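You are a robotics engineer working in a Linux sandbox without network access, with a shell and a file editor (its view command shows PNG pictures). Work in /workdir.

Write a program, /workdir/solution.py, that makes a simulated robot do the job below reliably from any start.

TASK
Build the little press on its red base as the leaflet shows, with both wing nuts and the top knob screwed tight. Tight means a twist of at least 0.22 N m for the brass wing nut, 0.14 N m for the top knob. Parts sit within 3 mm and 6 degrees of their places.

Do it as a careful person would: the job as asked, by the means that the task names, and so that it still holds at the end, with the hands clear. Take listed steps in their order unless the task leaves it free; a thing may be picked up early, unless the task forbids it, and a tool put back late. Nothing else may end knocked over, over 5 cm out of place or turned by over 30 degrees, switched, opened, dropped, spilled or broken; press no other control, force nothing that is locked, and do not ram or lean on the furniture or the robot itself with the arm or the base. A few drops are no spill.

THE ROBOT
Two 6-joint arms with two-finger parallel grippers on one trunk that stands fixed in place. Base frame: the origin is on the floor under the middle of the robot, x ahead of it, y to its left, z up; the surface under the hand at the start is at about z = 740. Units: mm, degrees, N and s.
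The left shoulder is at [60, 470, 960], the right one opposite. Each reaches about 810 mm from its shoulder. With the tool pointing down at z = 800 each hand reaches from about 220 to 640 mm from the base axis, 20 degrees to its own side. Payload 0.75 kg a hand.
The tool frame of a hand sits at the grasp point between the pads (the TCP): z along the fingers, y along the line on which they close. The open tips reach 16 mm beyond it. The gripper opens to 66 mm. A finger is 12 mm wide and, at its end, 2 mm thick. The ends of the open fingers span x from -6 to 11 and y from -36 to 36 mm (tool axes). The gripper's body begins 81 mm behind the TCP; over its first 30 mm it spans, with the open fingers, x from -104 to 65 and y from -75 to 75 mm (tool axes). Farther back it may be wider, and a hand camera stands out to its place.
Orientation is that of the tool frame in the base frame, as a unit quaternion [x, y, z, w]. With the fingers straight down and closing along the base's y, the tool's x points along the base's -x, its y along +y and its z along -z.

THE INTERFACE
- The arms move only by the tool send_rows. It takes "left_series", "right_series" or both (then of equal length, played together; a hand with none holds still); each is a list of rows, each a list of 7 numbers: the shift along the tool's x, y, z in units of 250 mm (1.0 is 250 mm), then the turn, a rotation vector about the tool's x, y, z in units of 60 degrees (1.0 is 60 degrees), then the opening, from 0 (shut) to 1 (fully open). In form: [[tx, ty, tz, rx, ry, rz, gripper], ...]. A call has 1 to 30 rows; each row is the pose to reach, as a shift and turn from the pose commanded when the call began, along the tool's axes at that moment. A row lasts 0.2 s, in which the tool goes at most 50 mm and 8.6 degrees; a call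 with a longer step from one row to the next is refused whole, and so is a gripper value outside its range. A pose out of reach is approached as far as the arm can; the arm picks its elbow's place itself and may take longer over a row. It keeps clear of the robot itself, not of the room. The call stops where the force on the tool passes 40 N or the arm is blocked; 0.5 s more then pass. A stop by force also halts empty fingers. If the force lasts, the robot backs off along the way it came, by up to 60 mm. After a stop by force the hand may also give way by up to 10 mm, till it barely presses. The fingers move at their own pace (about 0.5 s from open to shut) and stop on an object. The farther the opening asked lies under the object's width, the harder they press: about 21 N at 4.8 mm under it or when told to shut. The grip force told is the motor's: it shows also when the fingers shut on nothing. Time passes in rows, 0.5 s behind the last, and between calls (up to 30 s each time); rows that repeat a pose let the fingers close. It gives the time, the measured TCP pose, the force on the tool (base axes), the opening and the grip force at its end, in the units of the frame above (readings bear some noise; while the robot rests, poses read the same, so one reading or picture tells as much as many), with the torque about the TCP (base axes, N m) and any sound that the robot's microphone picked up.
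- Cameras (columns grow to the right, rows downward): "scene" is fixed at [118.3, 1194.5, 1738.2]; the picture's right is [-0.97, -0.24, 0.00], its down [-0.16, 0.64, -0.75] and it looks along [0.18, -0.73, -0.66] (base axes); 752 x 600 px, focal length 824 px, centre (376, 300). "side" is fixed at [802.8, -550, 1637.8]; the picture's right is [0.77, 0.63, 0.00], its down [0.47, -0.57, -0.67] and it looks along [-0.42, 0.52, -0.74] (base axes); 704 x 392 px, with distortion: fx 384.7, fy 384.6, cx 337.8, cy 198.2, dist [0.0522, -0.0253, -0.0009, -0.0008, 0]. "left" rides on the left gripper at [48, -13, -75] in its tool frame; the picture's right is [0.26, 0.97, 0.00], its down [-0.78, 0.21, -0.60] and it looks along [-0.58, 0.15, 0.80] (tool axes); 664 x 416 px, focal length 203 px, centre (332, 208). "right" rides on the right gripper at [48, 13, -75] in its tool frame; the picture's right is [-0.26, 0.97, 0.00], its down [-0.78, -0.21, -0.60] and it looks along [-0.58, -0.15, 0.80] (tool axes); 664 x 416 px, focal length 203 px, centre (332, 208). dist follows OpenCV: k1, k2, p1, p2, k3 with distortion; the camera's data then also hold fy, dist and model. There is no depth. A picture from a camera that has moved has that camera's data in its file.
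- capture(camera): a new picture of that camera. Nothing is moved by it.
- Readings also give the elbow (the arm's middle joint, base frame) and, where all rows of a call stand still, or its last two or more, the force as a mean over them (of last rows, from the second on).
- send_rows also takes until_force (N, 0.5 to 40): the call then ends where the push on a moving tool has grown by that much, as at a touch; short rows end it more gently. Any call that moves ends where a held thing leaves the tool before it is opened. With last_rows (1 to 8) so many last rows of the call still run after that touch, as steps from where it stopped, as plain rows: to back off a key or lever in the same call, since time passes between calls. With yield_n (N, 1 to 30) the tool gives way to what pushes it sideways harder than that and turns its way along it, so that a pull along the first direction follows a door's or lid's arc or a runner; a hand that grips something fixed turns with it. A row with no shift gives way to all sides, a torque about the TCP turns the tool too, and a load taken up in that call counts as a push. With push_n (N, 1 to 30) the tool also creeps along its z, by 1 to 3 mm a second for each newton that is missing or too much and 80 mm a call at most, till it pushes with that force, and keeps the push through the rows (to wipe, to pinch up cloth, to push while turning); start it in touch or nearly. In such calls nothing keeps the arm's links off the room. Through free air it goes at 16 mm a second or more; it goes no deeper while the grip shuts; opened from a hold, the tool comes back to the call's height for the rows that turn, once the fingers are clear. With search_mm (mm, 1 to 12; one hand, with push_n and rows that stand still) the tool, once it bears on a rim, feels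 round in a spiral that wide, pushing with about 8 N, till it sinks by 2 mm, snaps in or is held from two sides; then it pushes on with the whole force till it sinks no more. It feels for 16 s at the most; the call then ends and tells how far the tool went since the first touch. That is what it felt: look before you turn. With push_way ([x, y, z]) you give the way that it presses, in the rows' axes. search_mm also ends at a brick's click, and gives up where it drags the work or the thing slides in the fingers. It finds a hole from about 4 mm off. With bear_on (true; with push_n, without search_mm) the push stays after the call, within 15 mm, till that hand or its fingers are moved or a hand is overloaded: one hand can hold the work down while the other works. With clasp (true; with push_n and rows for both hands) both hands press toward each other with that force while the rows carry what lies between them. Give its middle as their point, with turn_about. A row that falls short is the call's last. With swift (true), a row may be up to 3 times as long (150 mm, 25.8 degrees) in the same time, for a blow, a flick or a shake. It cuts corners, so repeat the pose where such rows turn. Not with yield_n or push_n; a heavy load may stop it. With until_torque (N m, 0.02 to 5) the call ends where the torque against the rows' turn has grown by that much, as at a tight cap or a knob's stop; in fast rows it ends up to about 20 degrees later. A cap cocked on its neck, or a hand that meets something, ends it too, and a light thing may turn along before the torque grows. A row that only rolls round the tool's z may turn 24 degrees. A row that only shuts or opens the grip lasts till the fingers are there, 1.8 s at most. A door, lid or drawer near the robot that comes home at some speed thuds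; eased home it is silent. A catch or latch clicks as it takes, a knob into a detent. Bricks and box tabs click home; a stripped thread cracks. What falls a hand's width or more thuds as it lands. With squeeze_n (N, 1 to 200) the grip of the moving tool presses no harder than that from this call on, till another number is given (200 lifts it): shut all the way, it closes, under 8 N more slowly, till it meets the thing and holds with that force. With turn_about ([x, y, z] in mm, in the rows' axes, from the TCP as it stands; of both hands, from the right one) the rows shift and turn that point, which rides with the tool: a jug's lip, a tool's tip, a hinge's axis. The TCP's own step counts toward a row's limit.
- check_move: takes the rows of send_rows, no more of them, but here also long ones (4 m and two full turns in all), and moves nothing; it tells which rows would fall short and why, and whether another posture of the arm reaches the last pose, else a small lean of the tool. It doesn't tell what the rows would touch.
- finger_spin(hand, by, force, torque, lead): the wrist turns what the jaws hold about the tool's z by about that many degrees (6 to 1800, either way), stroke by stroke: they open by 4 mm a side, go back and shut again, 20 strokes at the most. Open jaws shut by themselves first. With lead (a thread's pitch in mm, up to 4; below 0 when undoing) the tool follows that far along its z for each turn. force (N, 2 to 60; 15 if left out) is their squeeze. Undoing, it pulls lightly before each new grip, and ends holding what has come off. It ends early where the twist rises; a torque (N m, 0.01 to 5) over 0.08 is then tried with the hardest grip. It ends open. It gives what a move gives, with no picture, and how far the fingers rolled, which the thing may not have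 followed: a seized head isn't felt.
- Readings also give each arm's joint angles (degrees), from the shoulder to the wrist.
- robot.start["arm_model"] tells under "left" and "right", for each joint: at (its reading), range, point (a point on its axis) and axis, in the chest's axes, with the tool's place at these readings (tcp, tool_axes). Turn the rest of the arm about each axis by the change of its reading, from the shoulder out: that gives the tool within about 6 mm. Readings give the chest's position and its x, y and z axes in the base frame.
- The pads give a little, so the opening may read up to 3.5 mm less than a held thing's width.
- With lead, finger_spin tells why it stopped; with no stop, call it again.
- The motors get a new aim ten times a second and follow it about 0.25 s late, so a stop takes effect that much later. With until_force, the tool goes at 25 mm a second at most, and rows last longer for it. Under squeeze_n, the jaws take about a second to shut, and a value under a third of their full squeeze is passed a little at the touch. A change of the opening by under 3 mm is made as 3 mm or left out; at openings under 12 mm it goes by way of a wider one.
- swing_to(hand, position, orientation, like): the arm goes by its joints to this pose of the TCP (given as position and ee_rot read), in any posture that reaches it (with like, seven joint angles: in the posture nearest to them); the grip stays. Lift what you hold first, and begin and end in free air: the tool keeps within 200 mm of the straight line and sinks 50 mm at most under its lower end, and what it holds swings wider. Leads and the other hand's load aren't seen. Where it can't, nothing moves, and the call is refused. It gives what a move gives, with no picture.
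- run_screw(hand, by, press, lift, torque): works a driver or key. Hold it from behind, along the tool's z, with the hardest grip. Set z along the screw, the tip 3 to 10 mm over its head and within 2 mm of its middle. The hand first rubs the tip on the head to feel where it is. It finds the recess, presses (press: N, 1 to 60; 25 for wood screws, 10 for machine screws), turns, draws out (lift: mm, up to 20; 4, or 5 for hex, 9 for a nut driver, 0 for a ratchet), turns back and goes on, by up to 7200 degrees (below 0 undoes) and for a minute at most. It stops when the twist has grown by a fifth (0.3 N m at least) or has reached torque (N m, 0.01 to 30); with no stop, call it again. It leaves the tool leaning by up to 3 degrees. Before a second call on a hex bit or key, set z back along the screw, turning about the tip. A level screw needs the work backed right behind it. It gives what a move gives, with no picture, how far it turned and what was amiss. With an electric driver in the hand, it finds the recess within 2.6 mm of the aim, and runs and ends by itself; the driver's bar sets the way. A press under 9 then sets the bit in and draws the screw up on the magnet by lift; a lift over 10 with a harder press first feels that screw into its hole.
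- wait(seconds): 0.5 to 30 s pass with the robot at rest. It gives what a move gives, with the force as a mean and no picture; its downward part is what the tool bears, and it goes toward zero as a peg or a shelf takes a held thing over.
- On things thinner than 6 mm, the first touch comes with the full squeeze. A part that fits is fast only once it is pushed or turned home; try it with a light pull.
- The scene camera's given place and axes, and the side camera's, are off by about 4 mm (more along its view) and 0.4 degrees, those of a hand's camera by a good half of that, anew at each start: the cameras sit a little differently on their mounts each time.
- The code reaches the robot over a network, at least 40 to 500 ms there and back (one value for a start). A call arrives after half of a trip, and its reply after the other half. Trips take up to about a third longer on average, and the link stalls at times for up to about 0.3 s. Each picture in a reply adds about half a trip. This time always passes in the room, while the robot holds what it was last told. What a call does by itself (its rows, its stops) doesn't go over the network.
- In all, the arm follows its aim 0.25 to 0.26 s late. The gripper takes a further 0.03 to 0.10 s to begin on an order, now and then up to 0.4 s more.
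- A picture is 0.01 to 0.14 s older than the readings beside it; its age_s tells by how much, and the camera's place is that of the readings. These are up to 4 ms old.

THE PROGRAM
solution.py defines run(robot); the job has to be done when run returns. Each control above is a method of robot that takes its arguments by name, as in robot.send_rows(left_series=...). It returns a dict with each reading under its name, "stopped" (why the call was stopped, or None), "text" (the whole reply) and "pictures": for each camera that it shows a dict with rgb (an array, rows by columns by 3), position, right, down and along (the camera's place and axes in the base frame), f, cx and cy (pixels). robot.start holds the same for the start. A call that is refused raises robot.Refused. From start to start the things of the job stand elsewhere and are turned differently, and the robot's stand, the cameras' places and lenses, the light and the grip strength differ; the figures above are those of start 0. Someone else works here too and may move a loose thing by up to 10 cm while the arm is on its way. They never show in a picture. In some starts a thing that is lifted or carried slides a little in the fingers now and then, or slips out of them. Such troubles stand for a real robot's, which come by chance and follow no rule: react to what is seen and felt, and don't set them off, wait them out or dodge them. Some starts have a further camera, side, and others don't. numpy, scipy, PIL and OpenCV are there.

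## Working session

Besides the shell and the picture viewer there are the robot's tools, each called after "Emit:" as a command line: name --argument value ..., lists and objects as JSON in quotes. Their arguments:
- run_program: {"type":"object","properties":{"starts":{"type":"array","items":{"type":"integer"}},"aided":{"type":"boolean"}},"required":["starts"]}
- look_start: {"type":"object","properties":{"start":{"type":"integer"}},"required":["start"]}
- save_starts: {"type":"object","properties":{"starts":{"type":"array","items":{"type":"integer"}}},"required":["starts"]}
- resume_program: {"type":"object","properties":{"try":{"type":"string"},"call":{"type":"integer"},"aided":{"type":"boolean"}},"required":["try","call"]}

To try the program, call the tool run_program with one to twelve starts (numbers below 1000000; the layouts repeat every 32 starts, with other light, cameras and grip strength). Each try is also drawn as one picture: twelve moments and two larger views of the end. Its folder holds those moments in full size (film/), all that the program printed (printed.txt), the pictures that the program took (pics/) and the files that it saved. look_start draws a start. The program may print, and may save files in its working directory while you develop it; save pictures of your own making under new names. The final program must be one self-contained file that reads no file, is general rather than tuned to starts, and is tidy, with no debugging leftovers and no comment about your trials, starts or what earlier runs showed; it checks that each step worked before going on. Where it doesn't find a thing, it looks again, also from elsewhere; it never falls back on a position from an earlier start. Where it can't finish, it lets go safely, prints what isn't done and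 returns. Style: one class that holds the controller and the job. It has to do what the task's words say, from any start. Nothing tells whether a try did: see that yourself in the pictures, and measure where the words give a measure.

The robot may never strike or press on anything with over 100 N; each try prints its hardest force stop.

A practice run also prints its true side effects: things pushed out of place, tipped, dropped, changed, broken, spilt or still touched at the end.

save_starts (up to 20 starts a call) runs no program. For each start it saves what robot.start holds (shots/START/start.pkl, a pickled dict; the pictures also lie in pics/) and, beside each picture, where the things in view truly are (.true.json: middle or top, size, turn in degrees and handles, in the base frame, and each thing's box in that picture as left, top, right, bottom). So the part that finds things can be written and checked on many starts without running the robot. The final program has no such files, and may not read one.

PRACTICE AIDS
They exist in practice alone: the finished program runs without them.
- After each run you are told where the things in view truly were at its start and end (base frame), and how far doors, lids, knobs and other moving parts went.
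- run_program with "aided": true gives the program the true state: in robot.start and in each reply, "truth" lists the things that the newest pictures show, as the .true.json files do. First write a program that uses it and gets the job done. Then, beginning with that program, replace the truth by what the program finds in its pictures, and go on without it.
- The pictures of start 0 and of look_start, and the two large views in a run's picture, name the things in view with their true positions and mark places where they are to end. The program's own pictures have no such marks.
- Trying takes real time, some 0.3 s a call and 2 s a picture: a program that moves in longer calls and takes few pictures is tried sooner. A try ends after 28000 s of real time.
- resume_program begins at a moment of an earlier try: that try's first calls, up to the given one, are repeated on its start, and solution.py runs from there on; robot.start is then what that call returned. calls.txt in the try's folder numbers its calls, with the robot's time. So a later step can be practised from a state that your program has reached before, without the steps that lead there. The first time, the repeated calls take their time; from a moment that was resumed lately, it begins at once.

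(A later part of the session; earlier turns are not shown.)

Emit:
run_program --starts '[0,2,3,7,12,14,15,16,17,18]' --aided true

```text
start 0: the program ran to its end; ended at 1251 s after 792 calls; force stops 0; side effects: none; picture: runs/024_start0/film.png
truly, at the start (base frame, mm): drain plate middle [471.0, 288.0, 753.0], turned -15.0 degrees; stave panel middle [270.0, 28.0, 780.0], turned -128.0 degrees; stave panel middle [517.0, 142.0, 780.0], turned -66.0 degrees; stave panel middle [296.0, 545.0, 780.0], turned 10.0 degrees; stave panel middle [285.0, 105.0, 780.0], turned -111.0 degrees; stave panel middle [258.0, 379.0, 780.0], turned 150.0 degrees; press hoop middle [361.0, -326.0, 748.0], turned -128.0 degrees; press beam middle [602.0, -274.0, 797.0], turned -86.0 degrees; hand wheel middle [476.0, -106.0, 746.0], turned 157.0 degrees; brass wing nut middle [377.0, -133.0, 749.0], turned 135.0 degrees; brass wing nut middle [549.0, 5.0, 749.0], turned -129.0 degrees; top knob middle [515.0, -244.0, 751.0], turned 50.0 degrees
truly, at the end (base frame, mm): stave panel middle [372.0, 78.0, 794.0], turned 143.0 degrees; stave panel middle [371.0, 22.0, 794.0], turned -144.0 degrees; stave panel middle [425.0, 5.0, 794.0], turned -71.0 degrees; stave panel middle [425.0, 96.0, 794.0], turned 72.0 degrees; stave panel middle [458.0, 50.0, 794.0], turned 1.0 degrees; press hoop middle [410.0, 50.0, 820.0], turned -165.0 degrees; press beam middle [410.0, 50.0, 871.0], turned 90.0 degrees; hand wheel middle [410.0, 50.0, 916.0], turned 177.0 degrees; brass wing nut middle [410.0, -38.0, 897.0], turned 132.0 degrees; brass wing nut middle [410.0, 138.0, 897.0], turned -130.0 degrees; top knob middle [410.0, 50.0, 933.0], turned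 56.0 degrees
beam: it is not where it was
nut: it slipped out of the fingers
The press is built.

start 2: the program ran to its end; ended at 1687 s after 924 calls; force stops 0; side effects: none; picture: runs/024_start2/film.png
truly, at the start (base frame, mm): drain plate middle [536.0, 360.0, 753.0], turned -14.0 degrees; stave panel middle [598.0, 115.0, 780.0], turned -53.0 degrees; stave panel middle [514.0, 226.0, 780.0], turned -134.0 degrees; stave panel middle [434.0, 336.0, 780.0], turned 130.0 degrees; stave panel middle [584.0, -65.0, 780.0], turned 66.0 degrees; stave panel middle [306.0, 382.0, 780.0], turned 40.0 degrees; press hoop middle [364.0, -329.0, 748.0], turned -100.0 degrees; press beam middle [706.0, -339.0, 797.0], turned 37.0 degrees; hand wheel middle [530.0, -299.0, 746.0], turned -98.0 degrees; brass wing nut middle [328.0, 107.0, 749.0], turned 127.0 degrees; brass wing nut middle [479.0, -216.0, 749.0], turned 11.0 degrees; top knob middle [480.0, -405.0, 751.0], turned -171.0 degrees
truly, at the end (base frame, mm): stave panel middle [476.0, -46.0, 794.0], turned -71.0 degrees; stave panel middle [476.0, 45.0, 794.0], turned 72.0 degrees; stave panel middle [507.0, 0.0, 794.0], turned 0.0 degrees; stave panel middle [422.0, -28.0, 794.0], turned -144.0 degrees; stave panel middle [422.0, 28.0, 794.0], turned 143.0 degrees; press hoop middle [460.0, 0.0, 820.0], turned -121.0 degrees; press beam middle [461.0, -1.0, 871.0], turned 90.0 degrees; hand wheel middle [461.0, -1.0, 916.0], turned -95.0 degrees; brass wing nut middle [460.0, 88.0, 897.0], turned -138.0 degrees; brass wing nut middle [460.0, -88.0, 897.0], turned -54.0 degrees; top knob middle [461.0, -1.0, 937.0], turned 116.0 degrees
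stave: it slipped out of the fingers
stave: it slipped out of the fingers
stave: it is not where it was
stave: it is not where it was
knob: the grip missed
knob: the grip missed
Not done: knob

start 3: the program ran to its end; ended at 1643 s after 881 calls; force stops 0; side effects: none; picture: runs/024_start3/film.png
truly, at the start (base frame, mm): drain plate middle [686.0, 212.0, 753.0], turned 134.0 degrees; stave panel middle [606.0, -13.0, 780.0], turned -174.0 degrees; stave panel middle [313.0, 292.0, 780.0], turned 167.0 degrees; stave panel middle [430.0, 310.0, 780.0], turned -67.0 degrees; stave panel middle [531.0, 69.0, 780.0], turned -46.0 degrees; stave panel middle [550.0, 170.0, 780.0], turned 46.0 degrees; press hoop middle [352.0, -294.0, 748.0], turned -71.0 degrees; press beam middle [619.0, -276.0, 797.0], turned -92.0 degrees; hand wheel middle [497.0, -363.0, 746.0], turned -176.0 degrees; brass wing nut middle [549.0, -21.0, 749.0], turned -97.0 degrees; brass wing nut middle [320.0, -122.0, 749.0], turned -47.0 degrees; top knob middle [510.0, -473.0, 751.0], turned -22.0 degrees
truly, at the end (base frame, mm): drain plate middle [460.0, -50.0, 767.0], turned 147.0 degrees; stave panel middle [422.0, -22.0, 794.0], turned 143.0 degrees; stave panel middle [475.0, -5.0, 794.0], turned 72.0 degrees; stave panel middle [508.0, -50.0, 794.0], turned 1.0 degrees; stave panel middle [421.0, -79.0, 794.0], turned -144.0 degrees; stave panel middle [476.0, -96.0, 794.0], turned -71.0 degrees; press hoop middle [460.0, -51.0, 820.0], turned -47.0 degrees; press beam middle [461.0, -51.0, 871.0], turned -90.0 degrees; hand wheel middle [461.0, -51.0, 916.0], turned -88.0 degrees; brass wing nut middle [460.0, -138.0, 897.0], turned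 -43.0 degrees; brass wing nut middle [460.0, 38.0, 897.0], turned -138.0 degrees; top knob middle [461.0, -51.0, 933.0], turned 32.0 degrees
nut: the grip missed
The press is built.

start 7: the program ran to its end; ended at 1420 s after 807 calls; force stops 0; side effects: none; picture: runs/024_start7/film.png
truly, at the start (base frame, mm): drain plate middle [619.0, 96.0, 753.0], turned -164.0 degrees; stave panel middle [324.0, 5.0, 780.0], turned 124.0 degrees; stave panel middle [591.0, 209.0, 780.0], turned 92.0 degrees; stave panel middle [465.0, 353.0, 780.0], turned 172.0 degrees; stave panel middle [473.0, 134.0, 780.0], turned 38.0 degrees; stave panel middle [406.0, 233.0, 780.0], turned 108.0 degrees; press hoop middle [341.0, -213.0, 748.0], turned 93.0 degrees; press beam middle [599.0, -331.0, 797.0], turned 14.0 degrees; hand wheel middle [632.0, -37.0, 746.0], turned 129.0 degrees; brass wing nut middle [315.0, 104.0, 749.0], turned 152.0 degrees; brass wing nut middle [586.0, -180.0, 749.0], turned 140.0 degrees; top knob middle [654.0, -200.0, 751.0], turned 72.0 degrees
truly, at the end (base frame, mm): drain plate middle [461.0, 0.0, 767.0], turned 146.0 degrees; stave panel middle [422.0, -28.0, 794.0], turned -144.0 degrees; stave panel middle [508.0, 0.0, 794.0], turned 1.0 degrees; stave panel middle [475.0, -45.0, 794.0], turned -72.0 degrees; stave panel middle [422.0, 28.0, 794.0], turned 144.0 degrees; stave panel middle [476.0, 46.0, 794.0], turned 71.0 degrees; press hoop middle [461.0, 0.0, 820.0], turned 54.0 degrees; press beam middle [461.0, 1.0, 871.0], turned 90.0 degrees; hand wheel middle [461.0, 1.0, 916.0], turned 174.0 degrees; brass wing nut middle [460.0, 88.0, 897.0], turned -140.0 degrees; brass wing nut middle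 [460.0, -88.0, 897.0], turned -51.0 degrees; top knob middle [461.0, 1.0, 933.0], turned 119.0 degrees
knob: the grip missed
knob: the grip missed
The press is built.

start 12: the program ran to its end; ended at 812 s after 490 calls; force stops 0; side effects: none; picture: runs/024_start12/film.png
truly, at the start (base frame, mm): drain plate middle [467.0, 395.0, 753.0], turned -115.0 degrees; stave panel middle [322.0, 551.0, 780.0], turned -107.0 degrees; stave panel middle [363.0, 371.0, 780.0], turned 86.0 degrees; stave panel middle [328.0, 162.0, 780.0], turned 50.0 degrees; stave panel middle [532.0, 43.0, 780.0], turned 99.0 degrees; stave panel middle [530.0, 250.0, 780.0], turned -130.0 degrees; press hoop middle [387.0, -198.0, 748.0], turned -84.0 degrees; press beam middle [646.0, -242.0, 797.0], turned -144.0 degrees; hand wheel middle [376.0, -415.0, 746.0], turned 113.0 degrees; brass wing nut middle [387.0, -312.0, 749.0], turned -38.0 degrees; brass wing nut middle [616.0, 37.0, 749.0], turned 27.0 degrees; top knob middle [364.0, -8.0, 751.0], turned -47.0 degrees
truly, at the end (base frame, mm): drain plate middle [461.0, 99.0, 767.0], turned -175.0 degrees; stave panel middle [366.0, 292.0, 780.0], turned -118.0 degrees; stave panel middle [395.0, 183.0, 750.0], turned -51.0 degrees; stave panel middle [508.0, 99.0, 794.0], turned 0.0 degrees; stave panel middle [421.0, 72.0, 794.0], turned -144.0 degrees; stave panel middle [476.0, 55.0, 794.0], turned -71.0 degrees; press hoop middle [387.0, -198.0, 748.0], turned -84.0 degrees; press beam middle [646.0, -242.0, 797.0], turned -144.0 degrees; hand wheel middle [376.0, -415.0, 746.0], turned 113.0 degrees; brass wing nut middle [387.0, -312.0, 749.0], turned -38.0 degrees; brass wing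 nut middle [616.0, 37.0, 749.0], turned 27.0 degrees; top knob middle [364.0, -8.0, 751.0], turned -47.0 degrees
stave: it does not go in
stave: no grasp can be found for it
stave: no grasp can be found for it
stave: no grasp can be found for it
stave: no grasp can be found for it
stave: no grasp can be found for it
Not done: stave, hoop, beam, nut, wheel, knob

start 14: the program ran to its end; ended at 1398 s after 698 calls; force stops 0; side effects: none; picture: runs/024_start14/film.png
truly, at the start (base frame, mm): drain plate middle [688.0, 270.0, 753.0], turned -48.0 degrees; stave panel middle [473.0, 270.0, 780.0], turned -78.0 degrees; stave panel middle [370.0, 359.0, 780.0], turned -11.0 degrees; stave panel middle [468.0, 203.0, 780.0], turned -75.0 degrees; stave panel middle [425.0, 475.0, 780.0], turned -160.0 degrees; stave panel middle [636.0, 129.0, 780.0], turned -29.0 degrees; press hoop middle [390.0, -281.0, 748.0], turned 163.0 degrees; press beam middle [628.0, -57.0, 797.0], turned -158.0 degrees; hand wheel middle [581.0, -320.0, 746.0], turned 65.0 degrees; brass wing nut middle [443.0, 122.0, 749.0], turned -90.0 degrees; brass wing nut middle [380.0, 7.0, 749.0], turned -88.0 degrees; top knob middle [401.0, -79.0, 751.0], turned 55.0 degrees
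truly, at the end (base frame, mm): drain plate middle [510.0, 0.0, 767.0], turned -62.0 degrees; stave panel middle [472.0, 28.0, 794.0], turned 143.0 degrees; stave panel middle [525.0, 45.0, 794.0], turned 72.0 degrees; stave panel middle [525.0, -44.0, 794.0], turned -71.0 degrees; stave panel middle [557.0, 0.0, 794.0], turned 1.0 degrees; stave panel middle [472.0, -29.0, 794.0], turned -144.0 degrees; press hoop middle [510.0, 0.0, 820.0], turned -56.0 degrees; press beam middle [628.0, -57.0, 797.0], turned -158.0 degrees; hand wheel middle [581.0, -320.0, 746.0], turned 65.0 degrees; brass wing nut middle [443.0, 122.0, 749.0], turned -90.0 degrees; brass wing nut middle [380.0, 7.0, 749.0], turned -88.0 degrees; top knob middle [401.0, -79.0, 751.0], turned 55.0 degrees
beam: it is nowhere to be seen
beam: it is nowhere to be seen
beam: it is nowhere to be seen
beam: it is nowhere to be seen
beam: it is nowhere to be seen
beam: it is nowhere to be seen
Not done: beam, nut, wheel, knob

start 15: the program ran to its end; ended at 1586 s after 850 calls; force stops 1, the hardest at 40 N; side effects: none; picture: runs/024_start15/film.png
truly, at the start (base frame, mm): drain plate middle [339.0, 11.0, 753.0], turned -71.0 degrees; stave panel middle [319.0, -208.0, 780.0], turned -56.0 degrees; stave panel middle [285.0, -98.0, 780.0], turned -46.0 degrees; stave panel middle [283.0, 340.0, 780.0], turned 137.0 degrees; stave panel middle [364.0, 150.0, 780.0], turned -23.0 degrees; stave panel middle [614.0, 82.0, 780.0], turned 173.0 degrees; press hoop middle [316.0, -372.0, 748.0], turned 169.0 degrees; press beam middle [628.0, -517.0, 797.0], turned 85.0 degrees; hand wheel middle [477.0, -337.0, 746.0], turned -176.0 degrees; brass wing nut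 middle [525.0, -221.0, 749.0], turned -80.0 degrees; brass wing nut middle [558.0, -81.0, 749.0], turned 57.0 degrees; top knob middle [453.0, -444.0, 751.0], turned -31.0 degrees
truly, at the end (base frame, mm): drain plate middle [411.0, -149.0, 767.0], turned -72.0 degrees; stave panel middle [458.0, -150.0, 794.0], turned 2.0 degrees; stave panel middle [425.0, -105.0, 794.0], turned 72.0 degrees; stave panel middle [372.0, -179.0, 794.0], turned -145.0 degrees; stave panel middle [426.0, -196.0, 794.0], turned -71.0 degrees; stave panel middle [372.0, -122.0, 794.0], turned 144.0 degrees; press hoop middle [410.0, -151.0, 820.0], turned -173.0 degrees; press beam middle [411.0, -149.0, 871.0], turned 90.0 degrees; hand wheel middle [411.0, -149.0, 916.0], turned -175.0 degrees; brass wing nut middle [410.0, -62.0, 897.0], turned -55.0 degrees; brass wing nut middle [410.0, -238.0, 897.0], turned 103.0 degrees; top knob middle [411.0, -149.0, 933.0], turned 43.0 degrees; scrap tray middle [420.0, 800.0, 754.0], turned -90.0 degrees
beam: the arm was stopped on its way
nut: the grip missed
nut: the grip missed
The press is built.

start 16: the program ran to its end; ended at 1347 s after 649 calls; force stops 10, the hardest at 40 N; side effects: none; picture: runs/024_start16/film.png
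truly, at the start (base frame, mm): drain plate middle [629.0, 181.0, 753.0], turned -86.0 degrees; stave panel middle [479.0, 501.0, 780.0], turned -98.0 degrees; stave panel middle [366.0, 400.0, 780.0], turned -34.0 degrees; stave panel middle [346.0, 161.0, 780.0], turned -103.0 degrees; stave panel middle [652.0, 496.0, 780.0], turned 121.0 degrees; stave panel middle [701.0, 322.0, 780.0], turned 29.0 degrees; press hoop middle [436.0, -187.0, 748.0], turned 87.0 degrees; press beam middle [774.0, -270.0, 797.0], turned -7.0 degrees; hand wheel middle [584.0, -208.0, 746.0], turned 63.0 degrees; brass wing nut middle [396.0, -460.0, 749.0], turned 3.0 degrees; brass wing nut middle [620.0, -32.0, 749.0], turned -75.0 degrees; top knob middle [530.0, -342.0, 751.0], turned 32.0 degrees
truly, at the end (base frame, mm): drain plate middle [511.0, 50.0, 767.0], turned -118.0 degrees; stave panel middle [525.0, 4.0, 794.0], turned -71.0 degrees; stave panel middle [471.0, 79.0, 794.0], turned 143.0 degrees; stave panel middle [471.0, 22.0, 794.0], turned -144.0 degrees; stave panel middle [558.0, 50.0, 794.0], turned -1.0 degrees; stave panel middle [526.0, 96.0, 794.0], turned 72.0 degrees; press hoop middle [510.0, 50.0, 820.0], turned 125.0 degrees; press beam middle [536.0, -324.0, 763.0], turned -140.0 degrees; hand wheel middle [584.0, -208.0, 746.0], turned 63.0 degrees; brass wing nut middle [396.0, -460.0, 749.0], turned 3.0 degrees; brass wing nut middle [620.0, -32.0, 749.0], turned -75.0 degrees; top knob middle [507.0, -393.0, 754.0], turned -161.0 degrees
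hoop: it slipped out of the fingers
beam: the arm was stopped on its way
beam: it is nowhere to be seen
beam: it is nowhere to be seen
beam: it is nowhere to be seen
beam: it is nowhere to be seen
Not done: beam, nut, wheel, knob

start 17: the program ran to its end; ended at 2152 s after 1608 calls; force stops 3, the hardest at 40 N; side effects: none; picture: runs/024_start17/film.png
truly, at the start (base frame, mm): drain plate middle [577.0, 83.0, 753.0], turned -45.0 degrees; stave panel middle [480.0, 155.0, 780.0], turned 163.0 degrees; stave panel middle [290.0, 179.0, 780.0], turned 16.0 degrees; stave panel middle [363.0, 244.0, 780.0], turned -85.0 degrees; stave panel middle [525.0, 515.0, 780.0], turned 25.0 degrees; stave panel middle [432.0, 245.0, 780.0], turned -19.0 degrees; press hoop middle [309.0, -258.0, 748.0], turned -124.0 degrees; press beam middle [677.0, -305.0, 797.0], turned -172.0 degrees; hand wheel middle [470.0, -176.0, 746.0], turned 103.0 degrees; brass wing nut middle [283.0, -32.0, 749.0], turned 139.0 degrees; brass wing nut middle [480.0, -51.0, 749.0], turned -128.0 degrees; top knob middle [349.0, -377.0, 751.0], turned -129.0 degrees
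truly, at the end (base frame, mm): drain plate middle [410.0, 50.0, 767.0], turned 13.0 degrees; stave panel middle [424.0, 94.0, 794.0], turned 72.0 degrees; stave panel middle [455.0, 50.0, 794.0], turned 0.0 degrees; stave panel middle [373.0, 24.0, 795.0], turned -144.0 degrees; stave panel middle [424.0, 7.0, 794.0], turned -72.0 degrees; stave panel middle [373.0, 77.0, 794.0], turned 144.0 degrees; press hoop middle [410.0, 51.0, 806.0], turned -165.0 degrees; press beam middle [514.0, -420.0, 798.0], turned 1.0 degrees; hand wheel middle [470.0, -176.0, 746.0], turned 103.0 degrees; brass wing nut middle [283.0, -32.0, 749.0], turned 139.0 degrees; brass wing nut middle [480.0, -51.0, 749.0], turned -128.0 degrees; top knob middle [349.0, -377.0, 751.0], turned -129.0 degrees
beam: it does not go in
beam: it does not go in
beam: the arm was stopped on its way
beam: it does not go in
beam: it does not go in
beam: it does not go in
Not done: beam, nut, wheel, knob

start 18: the program ran to its end; ended at 1193 s after 733 calls; force stops 0; side effects: none; picture: runs/024_start18/film.png
truly, at the start (base frame, mm): drain plate middle [593.0, 386.0, 753.0], turned 52.0 degrees; stave panel middle [603.0, 71.0, 780.0], turned -23.0 degrees; stave panel middle [506.0, 347.0, 780.0], turned -8.0 degrees; stave panel middle [324.0, 310.0, 780.0], turned -106.0 degrees; stave panel middle [622.0, 151.0, 780.0], turned -166.0 degrees; stave panel middle [433.0, 232.0, 780.0], turned -68.0 degrees; press hoop middle [501.0, -350.0, 748.0], turned -111.0 degrees; press beam middle [538.0, -517.0, 797.0], turned -10.0 degrees; hand wheel middle [590.0, -169.0, 746.0], turned 14.0 degrees; brass wing nut middle [347.0, 52.0, 749.0], turned -141.0 degrees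; brass wing nut middle [353.0, -65.0, 749.0], turned -6.0 degrees; top knob middle [694.0, -276.0, 751.0], turned 106.0 degrees
truly, at the end (base frame, mm): stave panel middle [422.0, 28.0, 794.0], turned 144.0 degrees; stave panel middle [508.0, 0.0, 794.0], turned 0.0 degrees; stave panel middle [476.0, 46.0, 794.0], turned 72.0 degrees; stave panel middle [422.0, -28.0, 794.0], turned -144.0 degrees; stave panel middle [475.0, -45.0, 794.0], turned -72.0 degrees; press hoop middle [460.0, 0.0, 820.0], turned -127.0 degrees; press beam middle [461.0, 1.0, 871.0], turned 90.0 degrees; hand wheel middle [461.0, 1.0, 916.0], turned -6.0 degrees; brass wing nut middle [460.0, 88.0, 897.0], turned -138.0 degrees; brass wing nut middle [460.0, -88.0, 897.0], turned -42.0 degrees; top knob middle [461.0, 1.0, 933.0], turned 163.0 degrees
knob: the grip missed
The press is built.
```

```bash
cd /workdir; wc -l dev/src/*.py; cat solution.py; cat dev/lg.sh; cat dev/build.sh
```

```text
  173 dev/src/10_head.py
  144 dev/src/20_shapes.py
  223 dev/src/30_vision.py
  132 dev/src/40_room.py
  202 dev/src/50_plan.py
  141 dev/src/55_find.py
  151 dev/src/60_control.py
  413 dev/src/65_hands.py
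  274 dev/src/70_job.py
 1853 total
import sys
sys.path.insert(0,'/workdir/dev')
from devrun import *
def run(robot):
    press.MOST_SETBACKS=5
    guarded(Dev(robot,limit=2400))
#!/bin/bash
# lg.sh run from to [regex]
f=/workdir/runs/$1/log.txt; [ -f $f ] || f=/workdir/runs/$1/printed.txt
awk -v a=$2 -v b=$3 '{n=$1+0; if (n>0) c=n; if (c>=a && c<=b) print}' $f | grep -v "stops so far" | grep -E "${4:-.}" | sed 's/  */ /g' | cut -c1-${W:-210}
#!/bin/bash
cat /workdir/dev/src/*.py > /workdir/dev/press.py
```

```bash
cd /workdir/dev; cat src/70_job.py
```

```text
    # -------------------------------------------------------------- screwing

    def driver_pose(self, part, axis_at, gap):
        """The arm and tool pose, as upright as reach allows, from which the wrist can turn a part."""
        layers, choices = height_map(self.bodies(part)), []
        for arm in self.arms:
            toward = axis_at - arm.shoulder[:3, 3]
            bearing = np.degrees(np.arctan2(toward[1], toward[0]))
            for lean in np.arange(0, 41, 2.0):
                rise = max(lean / 2 - 4, 0) if part.kind.name == 'nut' else 0
                tool = shift(*axis_at + (0, 0, rise)) @ turn(Z, bearing) @ turn(Y, -lean) @ DOWN @ shift(z=-10)
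                joints = np.tile(joints_for(arm, tool), (9, 1))
                joints[:, 5] = np.linspace(-160, 160, 9)
                if min(room_in_joints(joints[4]), room_in_joints(joints_for(arm, tool @ shift(z=-32))) + 7) > 2:
                    clear = arm_clearance(arm, joints, finger_points(gap) - (0, 0, 8), layers).min()
                    choices.append((lean + 30 * (clear < 0), lean, arm, tool_pose(arm, joints[4])))
        if not choices:
            raise RuntimeError('it is out of reach')
        return min(choices, key=lambda choice: choice[0])[1:]

    def turn_wrist(self, arm, roll, first=(), **options):
        """Rolls the wrist to an angle, after the aims in first. Returns whether it was stopped."""
        aims = [*first, np.r_[[arm.aim, *first][-1][:5], roll]]
        stopped = self.send(arm, aims, **options)
        if stopped:
            self.relax(arm)
        return bool(stopped)

    def reach_back(self, arm, goal, gap, roll):
        """Opens the fingers, steers the tool back to its place over the stud, off which it creeps, and rolls back."""
        middle, half = joint_play(arm.joints)
        arm.aim = np.clip(arm.aim, arm.joints + middle - 1.3 * half, arm.joints + middle + 1.3 * half)
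        way = np.clip(self.miss(arm, goal, ON_AXIS)[0] * (0.6, 0.6, 1), -4, 4)
        self.set_opening(arm, gap)
        for _ in range(2):
            if not self.turn_wrist(arm, roll, [arm.aim, *self.nudged(arm, way, 0, ON_AXIS)], squeeze_n=200):
                return
        raise RuntimeError('the fingers are caught')

    @staticmethod
    def twist(arm):
        """The torque with which the wrist tightens, in N m."""
        return -np.dot(arm.reply[arm.side + '_ft_torque'], tool_pose(arm)[:3, Z])

    def take_over(self, arm, tool, part, seat, gap, roll):
        """Brings the open fingers round a part on its stud. Returns the tool's pose for that."""
        self.set_opening(arm, gap)
        tool = tool @ turn(Z, roll)
        self.travel(arm, tool @ shift(z=-32))
        view = self.look(arm)
        self.sight_seat(view, part, seat, part.kind.drop)
        goal = self.base_error(view, self.bodies()[2:]) @ tool
        self.slide(arm, goal @ shift(z=-8))
        self.settle(arm, shift(z=1.5) @ goal, 1.0, 1.5, ON_AXIS)
        self.relax(arm)
        return goal

    def tighten(self, arm, target, last):
        """Rolls on in small steps while the twist grows. Returns whether it has reached the target."""
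        twists = [0.0]
        while arm.aim[5] < last and (len(twists) < 8 or max(twists[-4:]) > 0.12):
            self.turn_wrist(arm, arm.aim[5] + 3.5)
            twists.append(self.twist(arm))
            if sum(twists[-2:]) > 2 * target or twists[-1] > target + 0.06:
                return True
        return False

    def screw_nut(self, part, seat):
        """Runs a wing nut down with the fingers set like a fork beside its boss, and tightens it."""
        _, arm, tool = self.driver_pose(part, seat[:3, 3] + (0, 0, 15), 56)
        goal = self.take_over(arm, tool, part, seat, 56, wrap(yaw_of(inverse(tool) @ part.pose) + 75, 180) - 75)
        free = yaw_of(inverse(tool) @ part.pose)
        for _ in range(24):
            start = wrap(free + 75, 180) - 75
            part.turned += 180
            self.reach_back(arm, goal, 56, start)
            self.set_opening(arm, 26)
            self.turn_wrist(arm, max(start, min(start + 60, -70)), [arm.aim])
            while arm.aim[5] < 100 and self.turn_wrist(arm, 105, until_torque=0.12):
                if self.tighten(arm, TIGHT['nut'], 166):
                    self.turn_wrist(arm, arm.joints[5] - 12)
                    return arm
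            free = arm.joints[5] - 50
            self.turn_wrist(arm, arm.joints[5] - 8)
        raise RuntimeError('it does not come tight')

    def screw_knob(self, part, seat):
        """Runs the knob down in a light grip, which slips when it seats, and tightens it in a hard one."""
        lean, arm, tool = self.driver_pose(part, seat[:3, 3] + (0, 0, 15), 40)
        swing = np.interp(lean, (6, 20), (150, 45))
        goal = self.take_over(arm, tool, part, seat, 40, -swing)
        for _ in range(12):
            turns = max(part.kind.drop / part.kind.pitch - part.turned / 360, 0.8)
            for _ in range(round(turns * 180 / swing)):
                self.grip_knob(arm, goal, -swing, 8)
                self.turn_wrist(arm, swing)
                part.turned += 2 * swing
            self.grip_knob(arm, goal, -30, 200)
            if self.tighten(arm, TIGHT['knob'], 45):
                self.turn_wrist(arm, arm.joints[5])
                self.set_gap(arm, 40)
                return arm
        raise RuntimeError('it does not come tight')

    def grip_knob(self, arm, goal, roll, squeeze):
        self.reach_back(arm, goal, 40, roll)
        self.set_gap(arm, 0, squeeze_n=squeeze)
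        if not 22 < arm.gap < 32:
            raise RuntimeError('the grip missed')

    def screw_down(self, part):
        seat = self.base @ part.kind.seats[part.seat]
        arm = (self.screw_nut if part.kind.name == 'nut' else self.screw_knob)(part, seat)
        self.back_off(arm, 40)
        if part.turned < 0.85 * 360 * part.kind.drop / part.kind.pitch:
            raise RuntimeError('it binds before its seat')
        self.check_seat(arm, part, seat)
        part.done = True

    # -------------------------------------------------------------- planning

    def loose(self, kind):
        return [part for part in self.parts if part.kind is kind and part.seat is None]

    def open_seats(self, kind):
        taken = [part.seat for part in self.parts if part.kind is kind]
        return [number for number in range(len(kind.seats)) if number not in taken]

    def start_costs(self, part, layers):
        kind = part.kind
        costs = grasp_costs(self.arms, kind, levelled(kind, part.pose)[None], kind.spare, 15, layers)[0]
        return costs + kind.costs + self.shunned[kind.name]

    def plan_direct(self, part, number, layers):
        """The best move that takes a part straight to a seat."""
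        goals, at_goals = goal_costs(self.arms, part.kind, self.base @ part.kind.seats[number], layers)
        upright = 0 if tilt_of(part.pose) < 12 else np.inf
        plan = plan_leg(self.arms, part, self.start_costs(part, layers), goals, goals, at_goals + upright)
        plan.seat = number
        return plan

    def plan_relay(self, parts, number, press):
        """The best move that sets one of the parts down where it can be taken on to a seat of this press."""
        kind = parts[0].kind
        _, at_goals = goal_costs(self.arms, kind, self.base @ kind.seats[number], height_map(press))
        layers = height_map(self.bodies() + press)
        ways = kind.stands[:1] if all(tilt_of(part.pose) < 12 for part in parts) else kind.stands
        puts, stands = free_places(kind, ways, layers, self.base)
        if not len(puts):
            return SimpleNamespace(cost=np.inf)
        onward = relay_costs(self.arms, kind, puts, stands, at_goals, layers)
        return cheapest(plan_leg(self.arms, part, self.start_costs(part, height_map(self.bodies(part))),
                                 puts, stands, onward) for part in parts)

    def plan_fitting(self, kind):
        """The next move for a part of this kind, toward the seat that is hardest to get at."""
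        press = self.bodies(*[part for part in self.parts if part.seat is None])
        layers = height_map(press)
        at_seats = {number: goal_costs(self.arms, kind, self.base @ kind.seats[number], layers)[1].min()
                    for number in self.open_seats(kind)}
        number = max(at_seats, key=at_seats.get)
        best = cheapest(self.plan_direct(part, number, height_map(self.bodies(part))) for part in self.loose(kind))
        if best.cost > at_seats[number] + RELAY_COST + 1:
            best = cheapest([best, self.plan_relay(self.loose(kind), number, press)])
        if not np.isfinite(best.cost):
            raise RuntimeError('no grasp can be found for it')
        return best

    def plan_ahead(self, kind):
        """A move that sets aside a part of a later step which the growing press would shut in, or None."""
        kinds = list(KINDS.values())
        for step in range(list(KINDS).index(kind.name) + 1, len(kinds)):
            press = [(earlier.shape, self.base @ seat) for earlier in kinds[:step] for seat in earlier.seats]
            gone = [part for part in self.parts if part.kind.name in list(KINDS)[:step]]
            for part in self.loose(kinds[step]):
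                then = self.start_costs(part, height_map(self.bodies(part, *gone) + press)).min()
                if then > 8 and then > self.start_costs(part, height_map(self.bodies(part))).min() + 4:
                    plan = self.plan_relay([part], 0, press + self.bodies(*self.parts))
                    if plan.cost < 40:
                        return plan
        return None

    def shun(self, plan):
        """Makes a grasp that has failed, and those like it, dearer."""
        kind = plan.part.kind
        apart = to_twist(inverse(plan.grasp) @ kind.grasps)
        like = np.exp(-np.square(apart / np.repeat([15, 25], 3)).sum(1))
        self.shunned[kind.name][[arm is plan.arm for arm in self.arms]] += 2.5 * like

    # -------------------------------------------------------------- the job

    def get_bearings(self):
        views = [make_view(picture, given_pose(picture)) for picture in self.robot.start['pictures'].values()]
        for arm in self.arms:
            self.park(arm)
        fixed = self.fixed_views()
        self.base = find_base(fixed)
        if self.base is None:
            self.base = find_base(views + fixed + [self.look(arm) for arm in self.arms])
        if self.base is None:
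            self.base = find_base(self.survey(0))
        if self.base is None:
            raise RuntimeError('the base is nowhere to be seen')
        self.leaflet = self.base @ shift(225)
        self.leaflet = next(pose for pose in (find_leaflet(self.set_right(fixed) or fixed, self.base), self.leaflet)
                            if pose is not None)
        for arm in self.arms:
            self.calibrate_on_base(arm)
        self.take_stock()

    def undone(self):
        """The kinds of part that are not yet all in place, in the leaflet's order."""
        return [kind for kind in KINDS.values()
                if sum(part.kind is kind and part.done for part in self.parts) < len(kind.seats)]

    def advance(self, kind):
        """Makes the next move of the step for this kind of part."""
        for part in self.parts:
            if part.seat is not None and not part.done:
                return self.screw_down(part)
        if not self.loose(kind):
            raise RuntimeError('it is nowhere to be seen')
        plan = self.plan_ahead(kind) or self.plan_fitting(kind)
        try:
            if self.pick_up(plan):
                (self.relay if plan.seat is None else self.fit_in)(plan)
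        except RuntimeError:
            if any(part is plan.part for part in self.parts):
                self.shun(plan)
            raise

    def withdraw(self):
        """Puts back what the hands hold and takes them clear."""
        for arm in self.arms:
            if arm.held:
                with suppress(RuntimeError):
                    self.slide(arm, shift(z=arm.held.kind.entry + 15) @ tool_pose(arm))
            if arm.held:
                self.put_aside(arm)
            if not arm.parked:
                with suppress(RuntimeError):
                    if not arm.held and arm.opening == 0:
                        self.set_gap(arm, arm.gap + 10, squeeze_n=200)
                    self.back_off(arm, 40)
                self.park(arm)

    def build(self):
        self.get_bearings()
        setbacks = 0
        for _ in range(MOST_MOVES):
            if not self.undone() or setbacks > MOST_SETBACKS:
                return
            kind = self.undone()[0]
            try:
                self.advance(kind)
            except RuntimeError as trouble:
                print(f'{kind.name}: {trouble}')
                setbacks += 1
                self.withdraw()
                self.take_stock()

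    def run(self):
        try:
            self.build()
        except (RuntimeError, self.robot.Refused) as trouble:
            print(f'Cannot go on: {trouble}')
        with suppress(RuntimeError, self.robot.Refused):
            self.withdraw()
        names = [kind.name for kind in self.undone()]
        print('Not done: ' + ', '.join(names) if names else 'The press is built.')


def run(robot):
    PressBuilder(robot).run()
```

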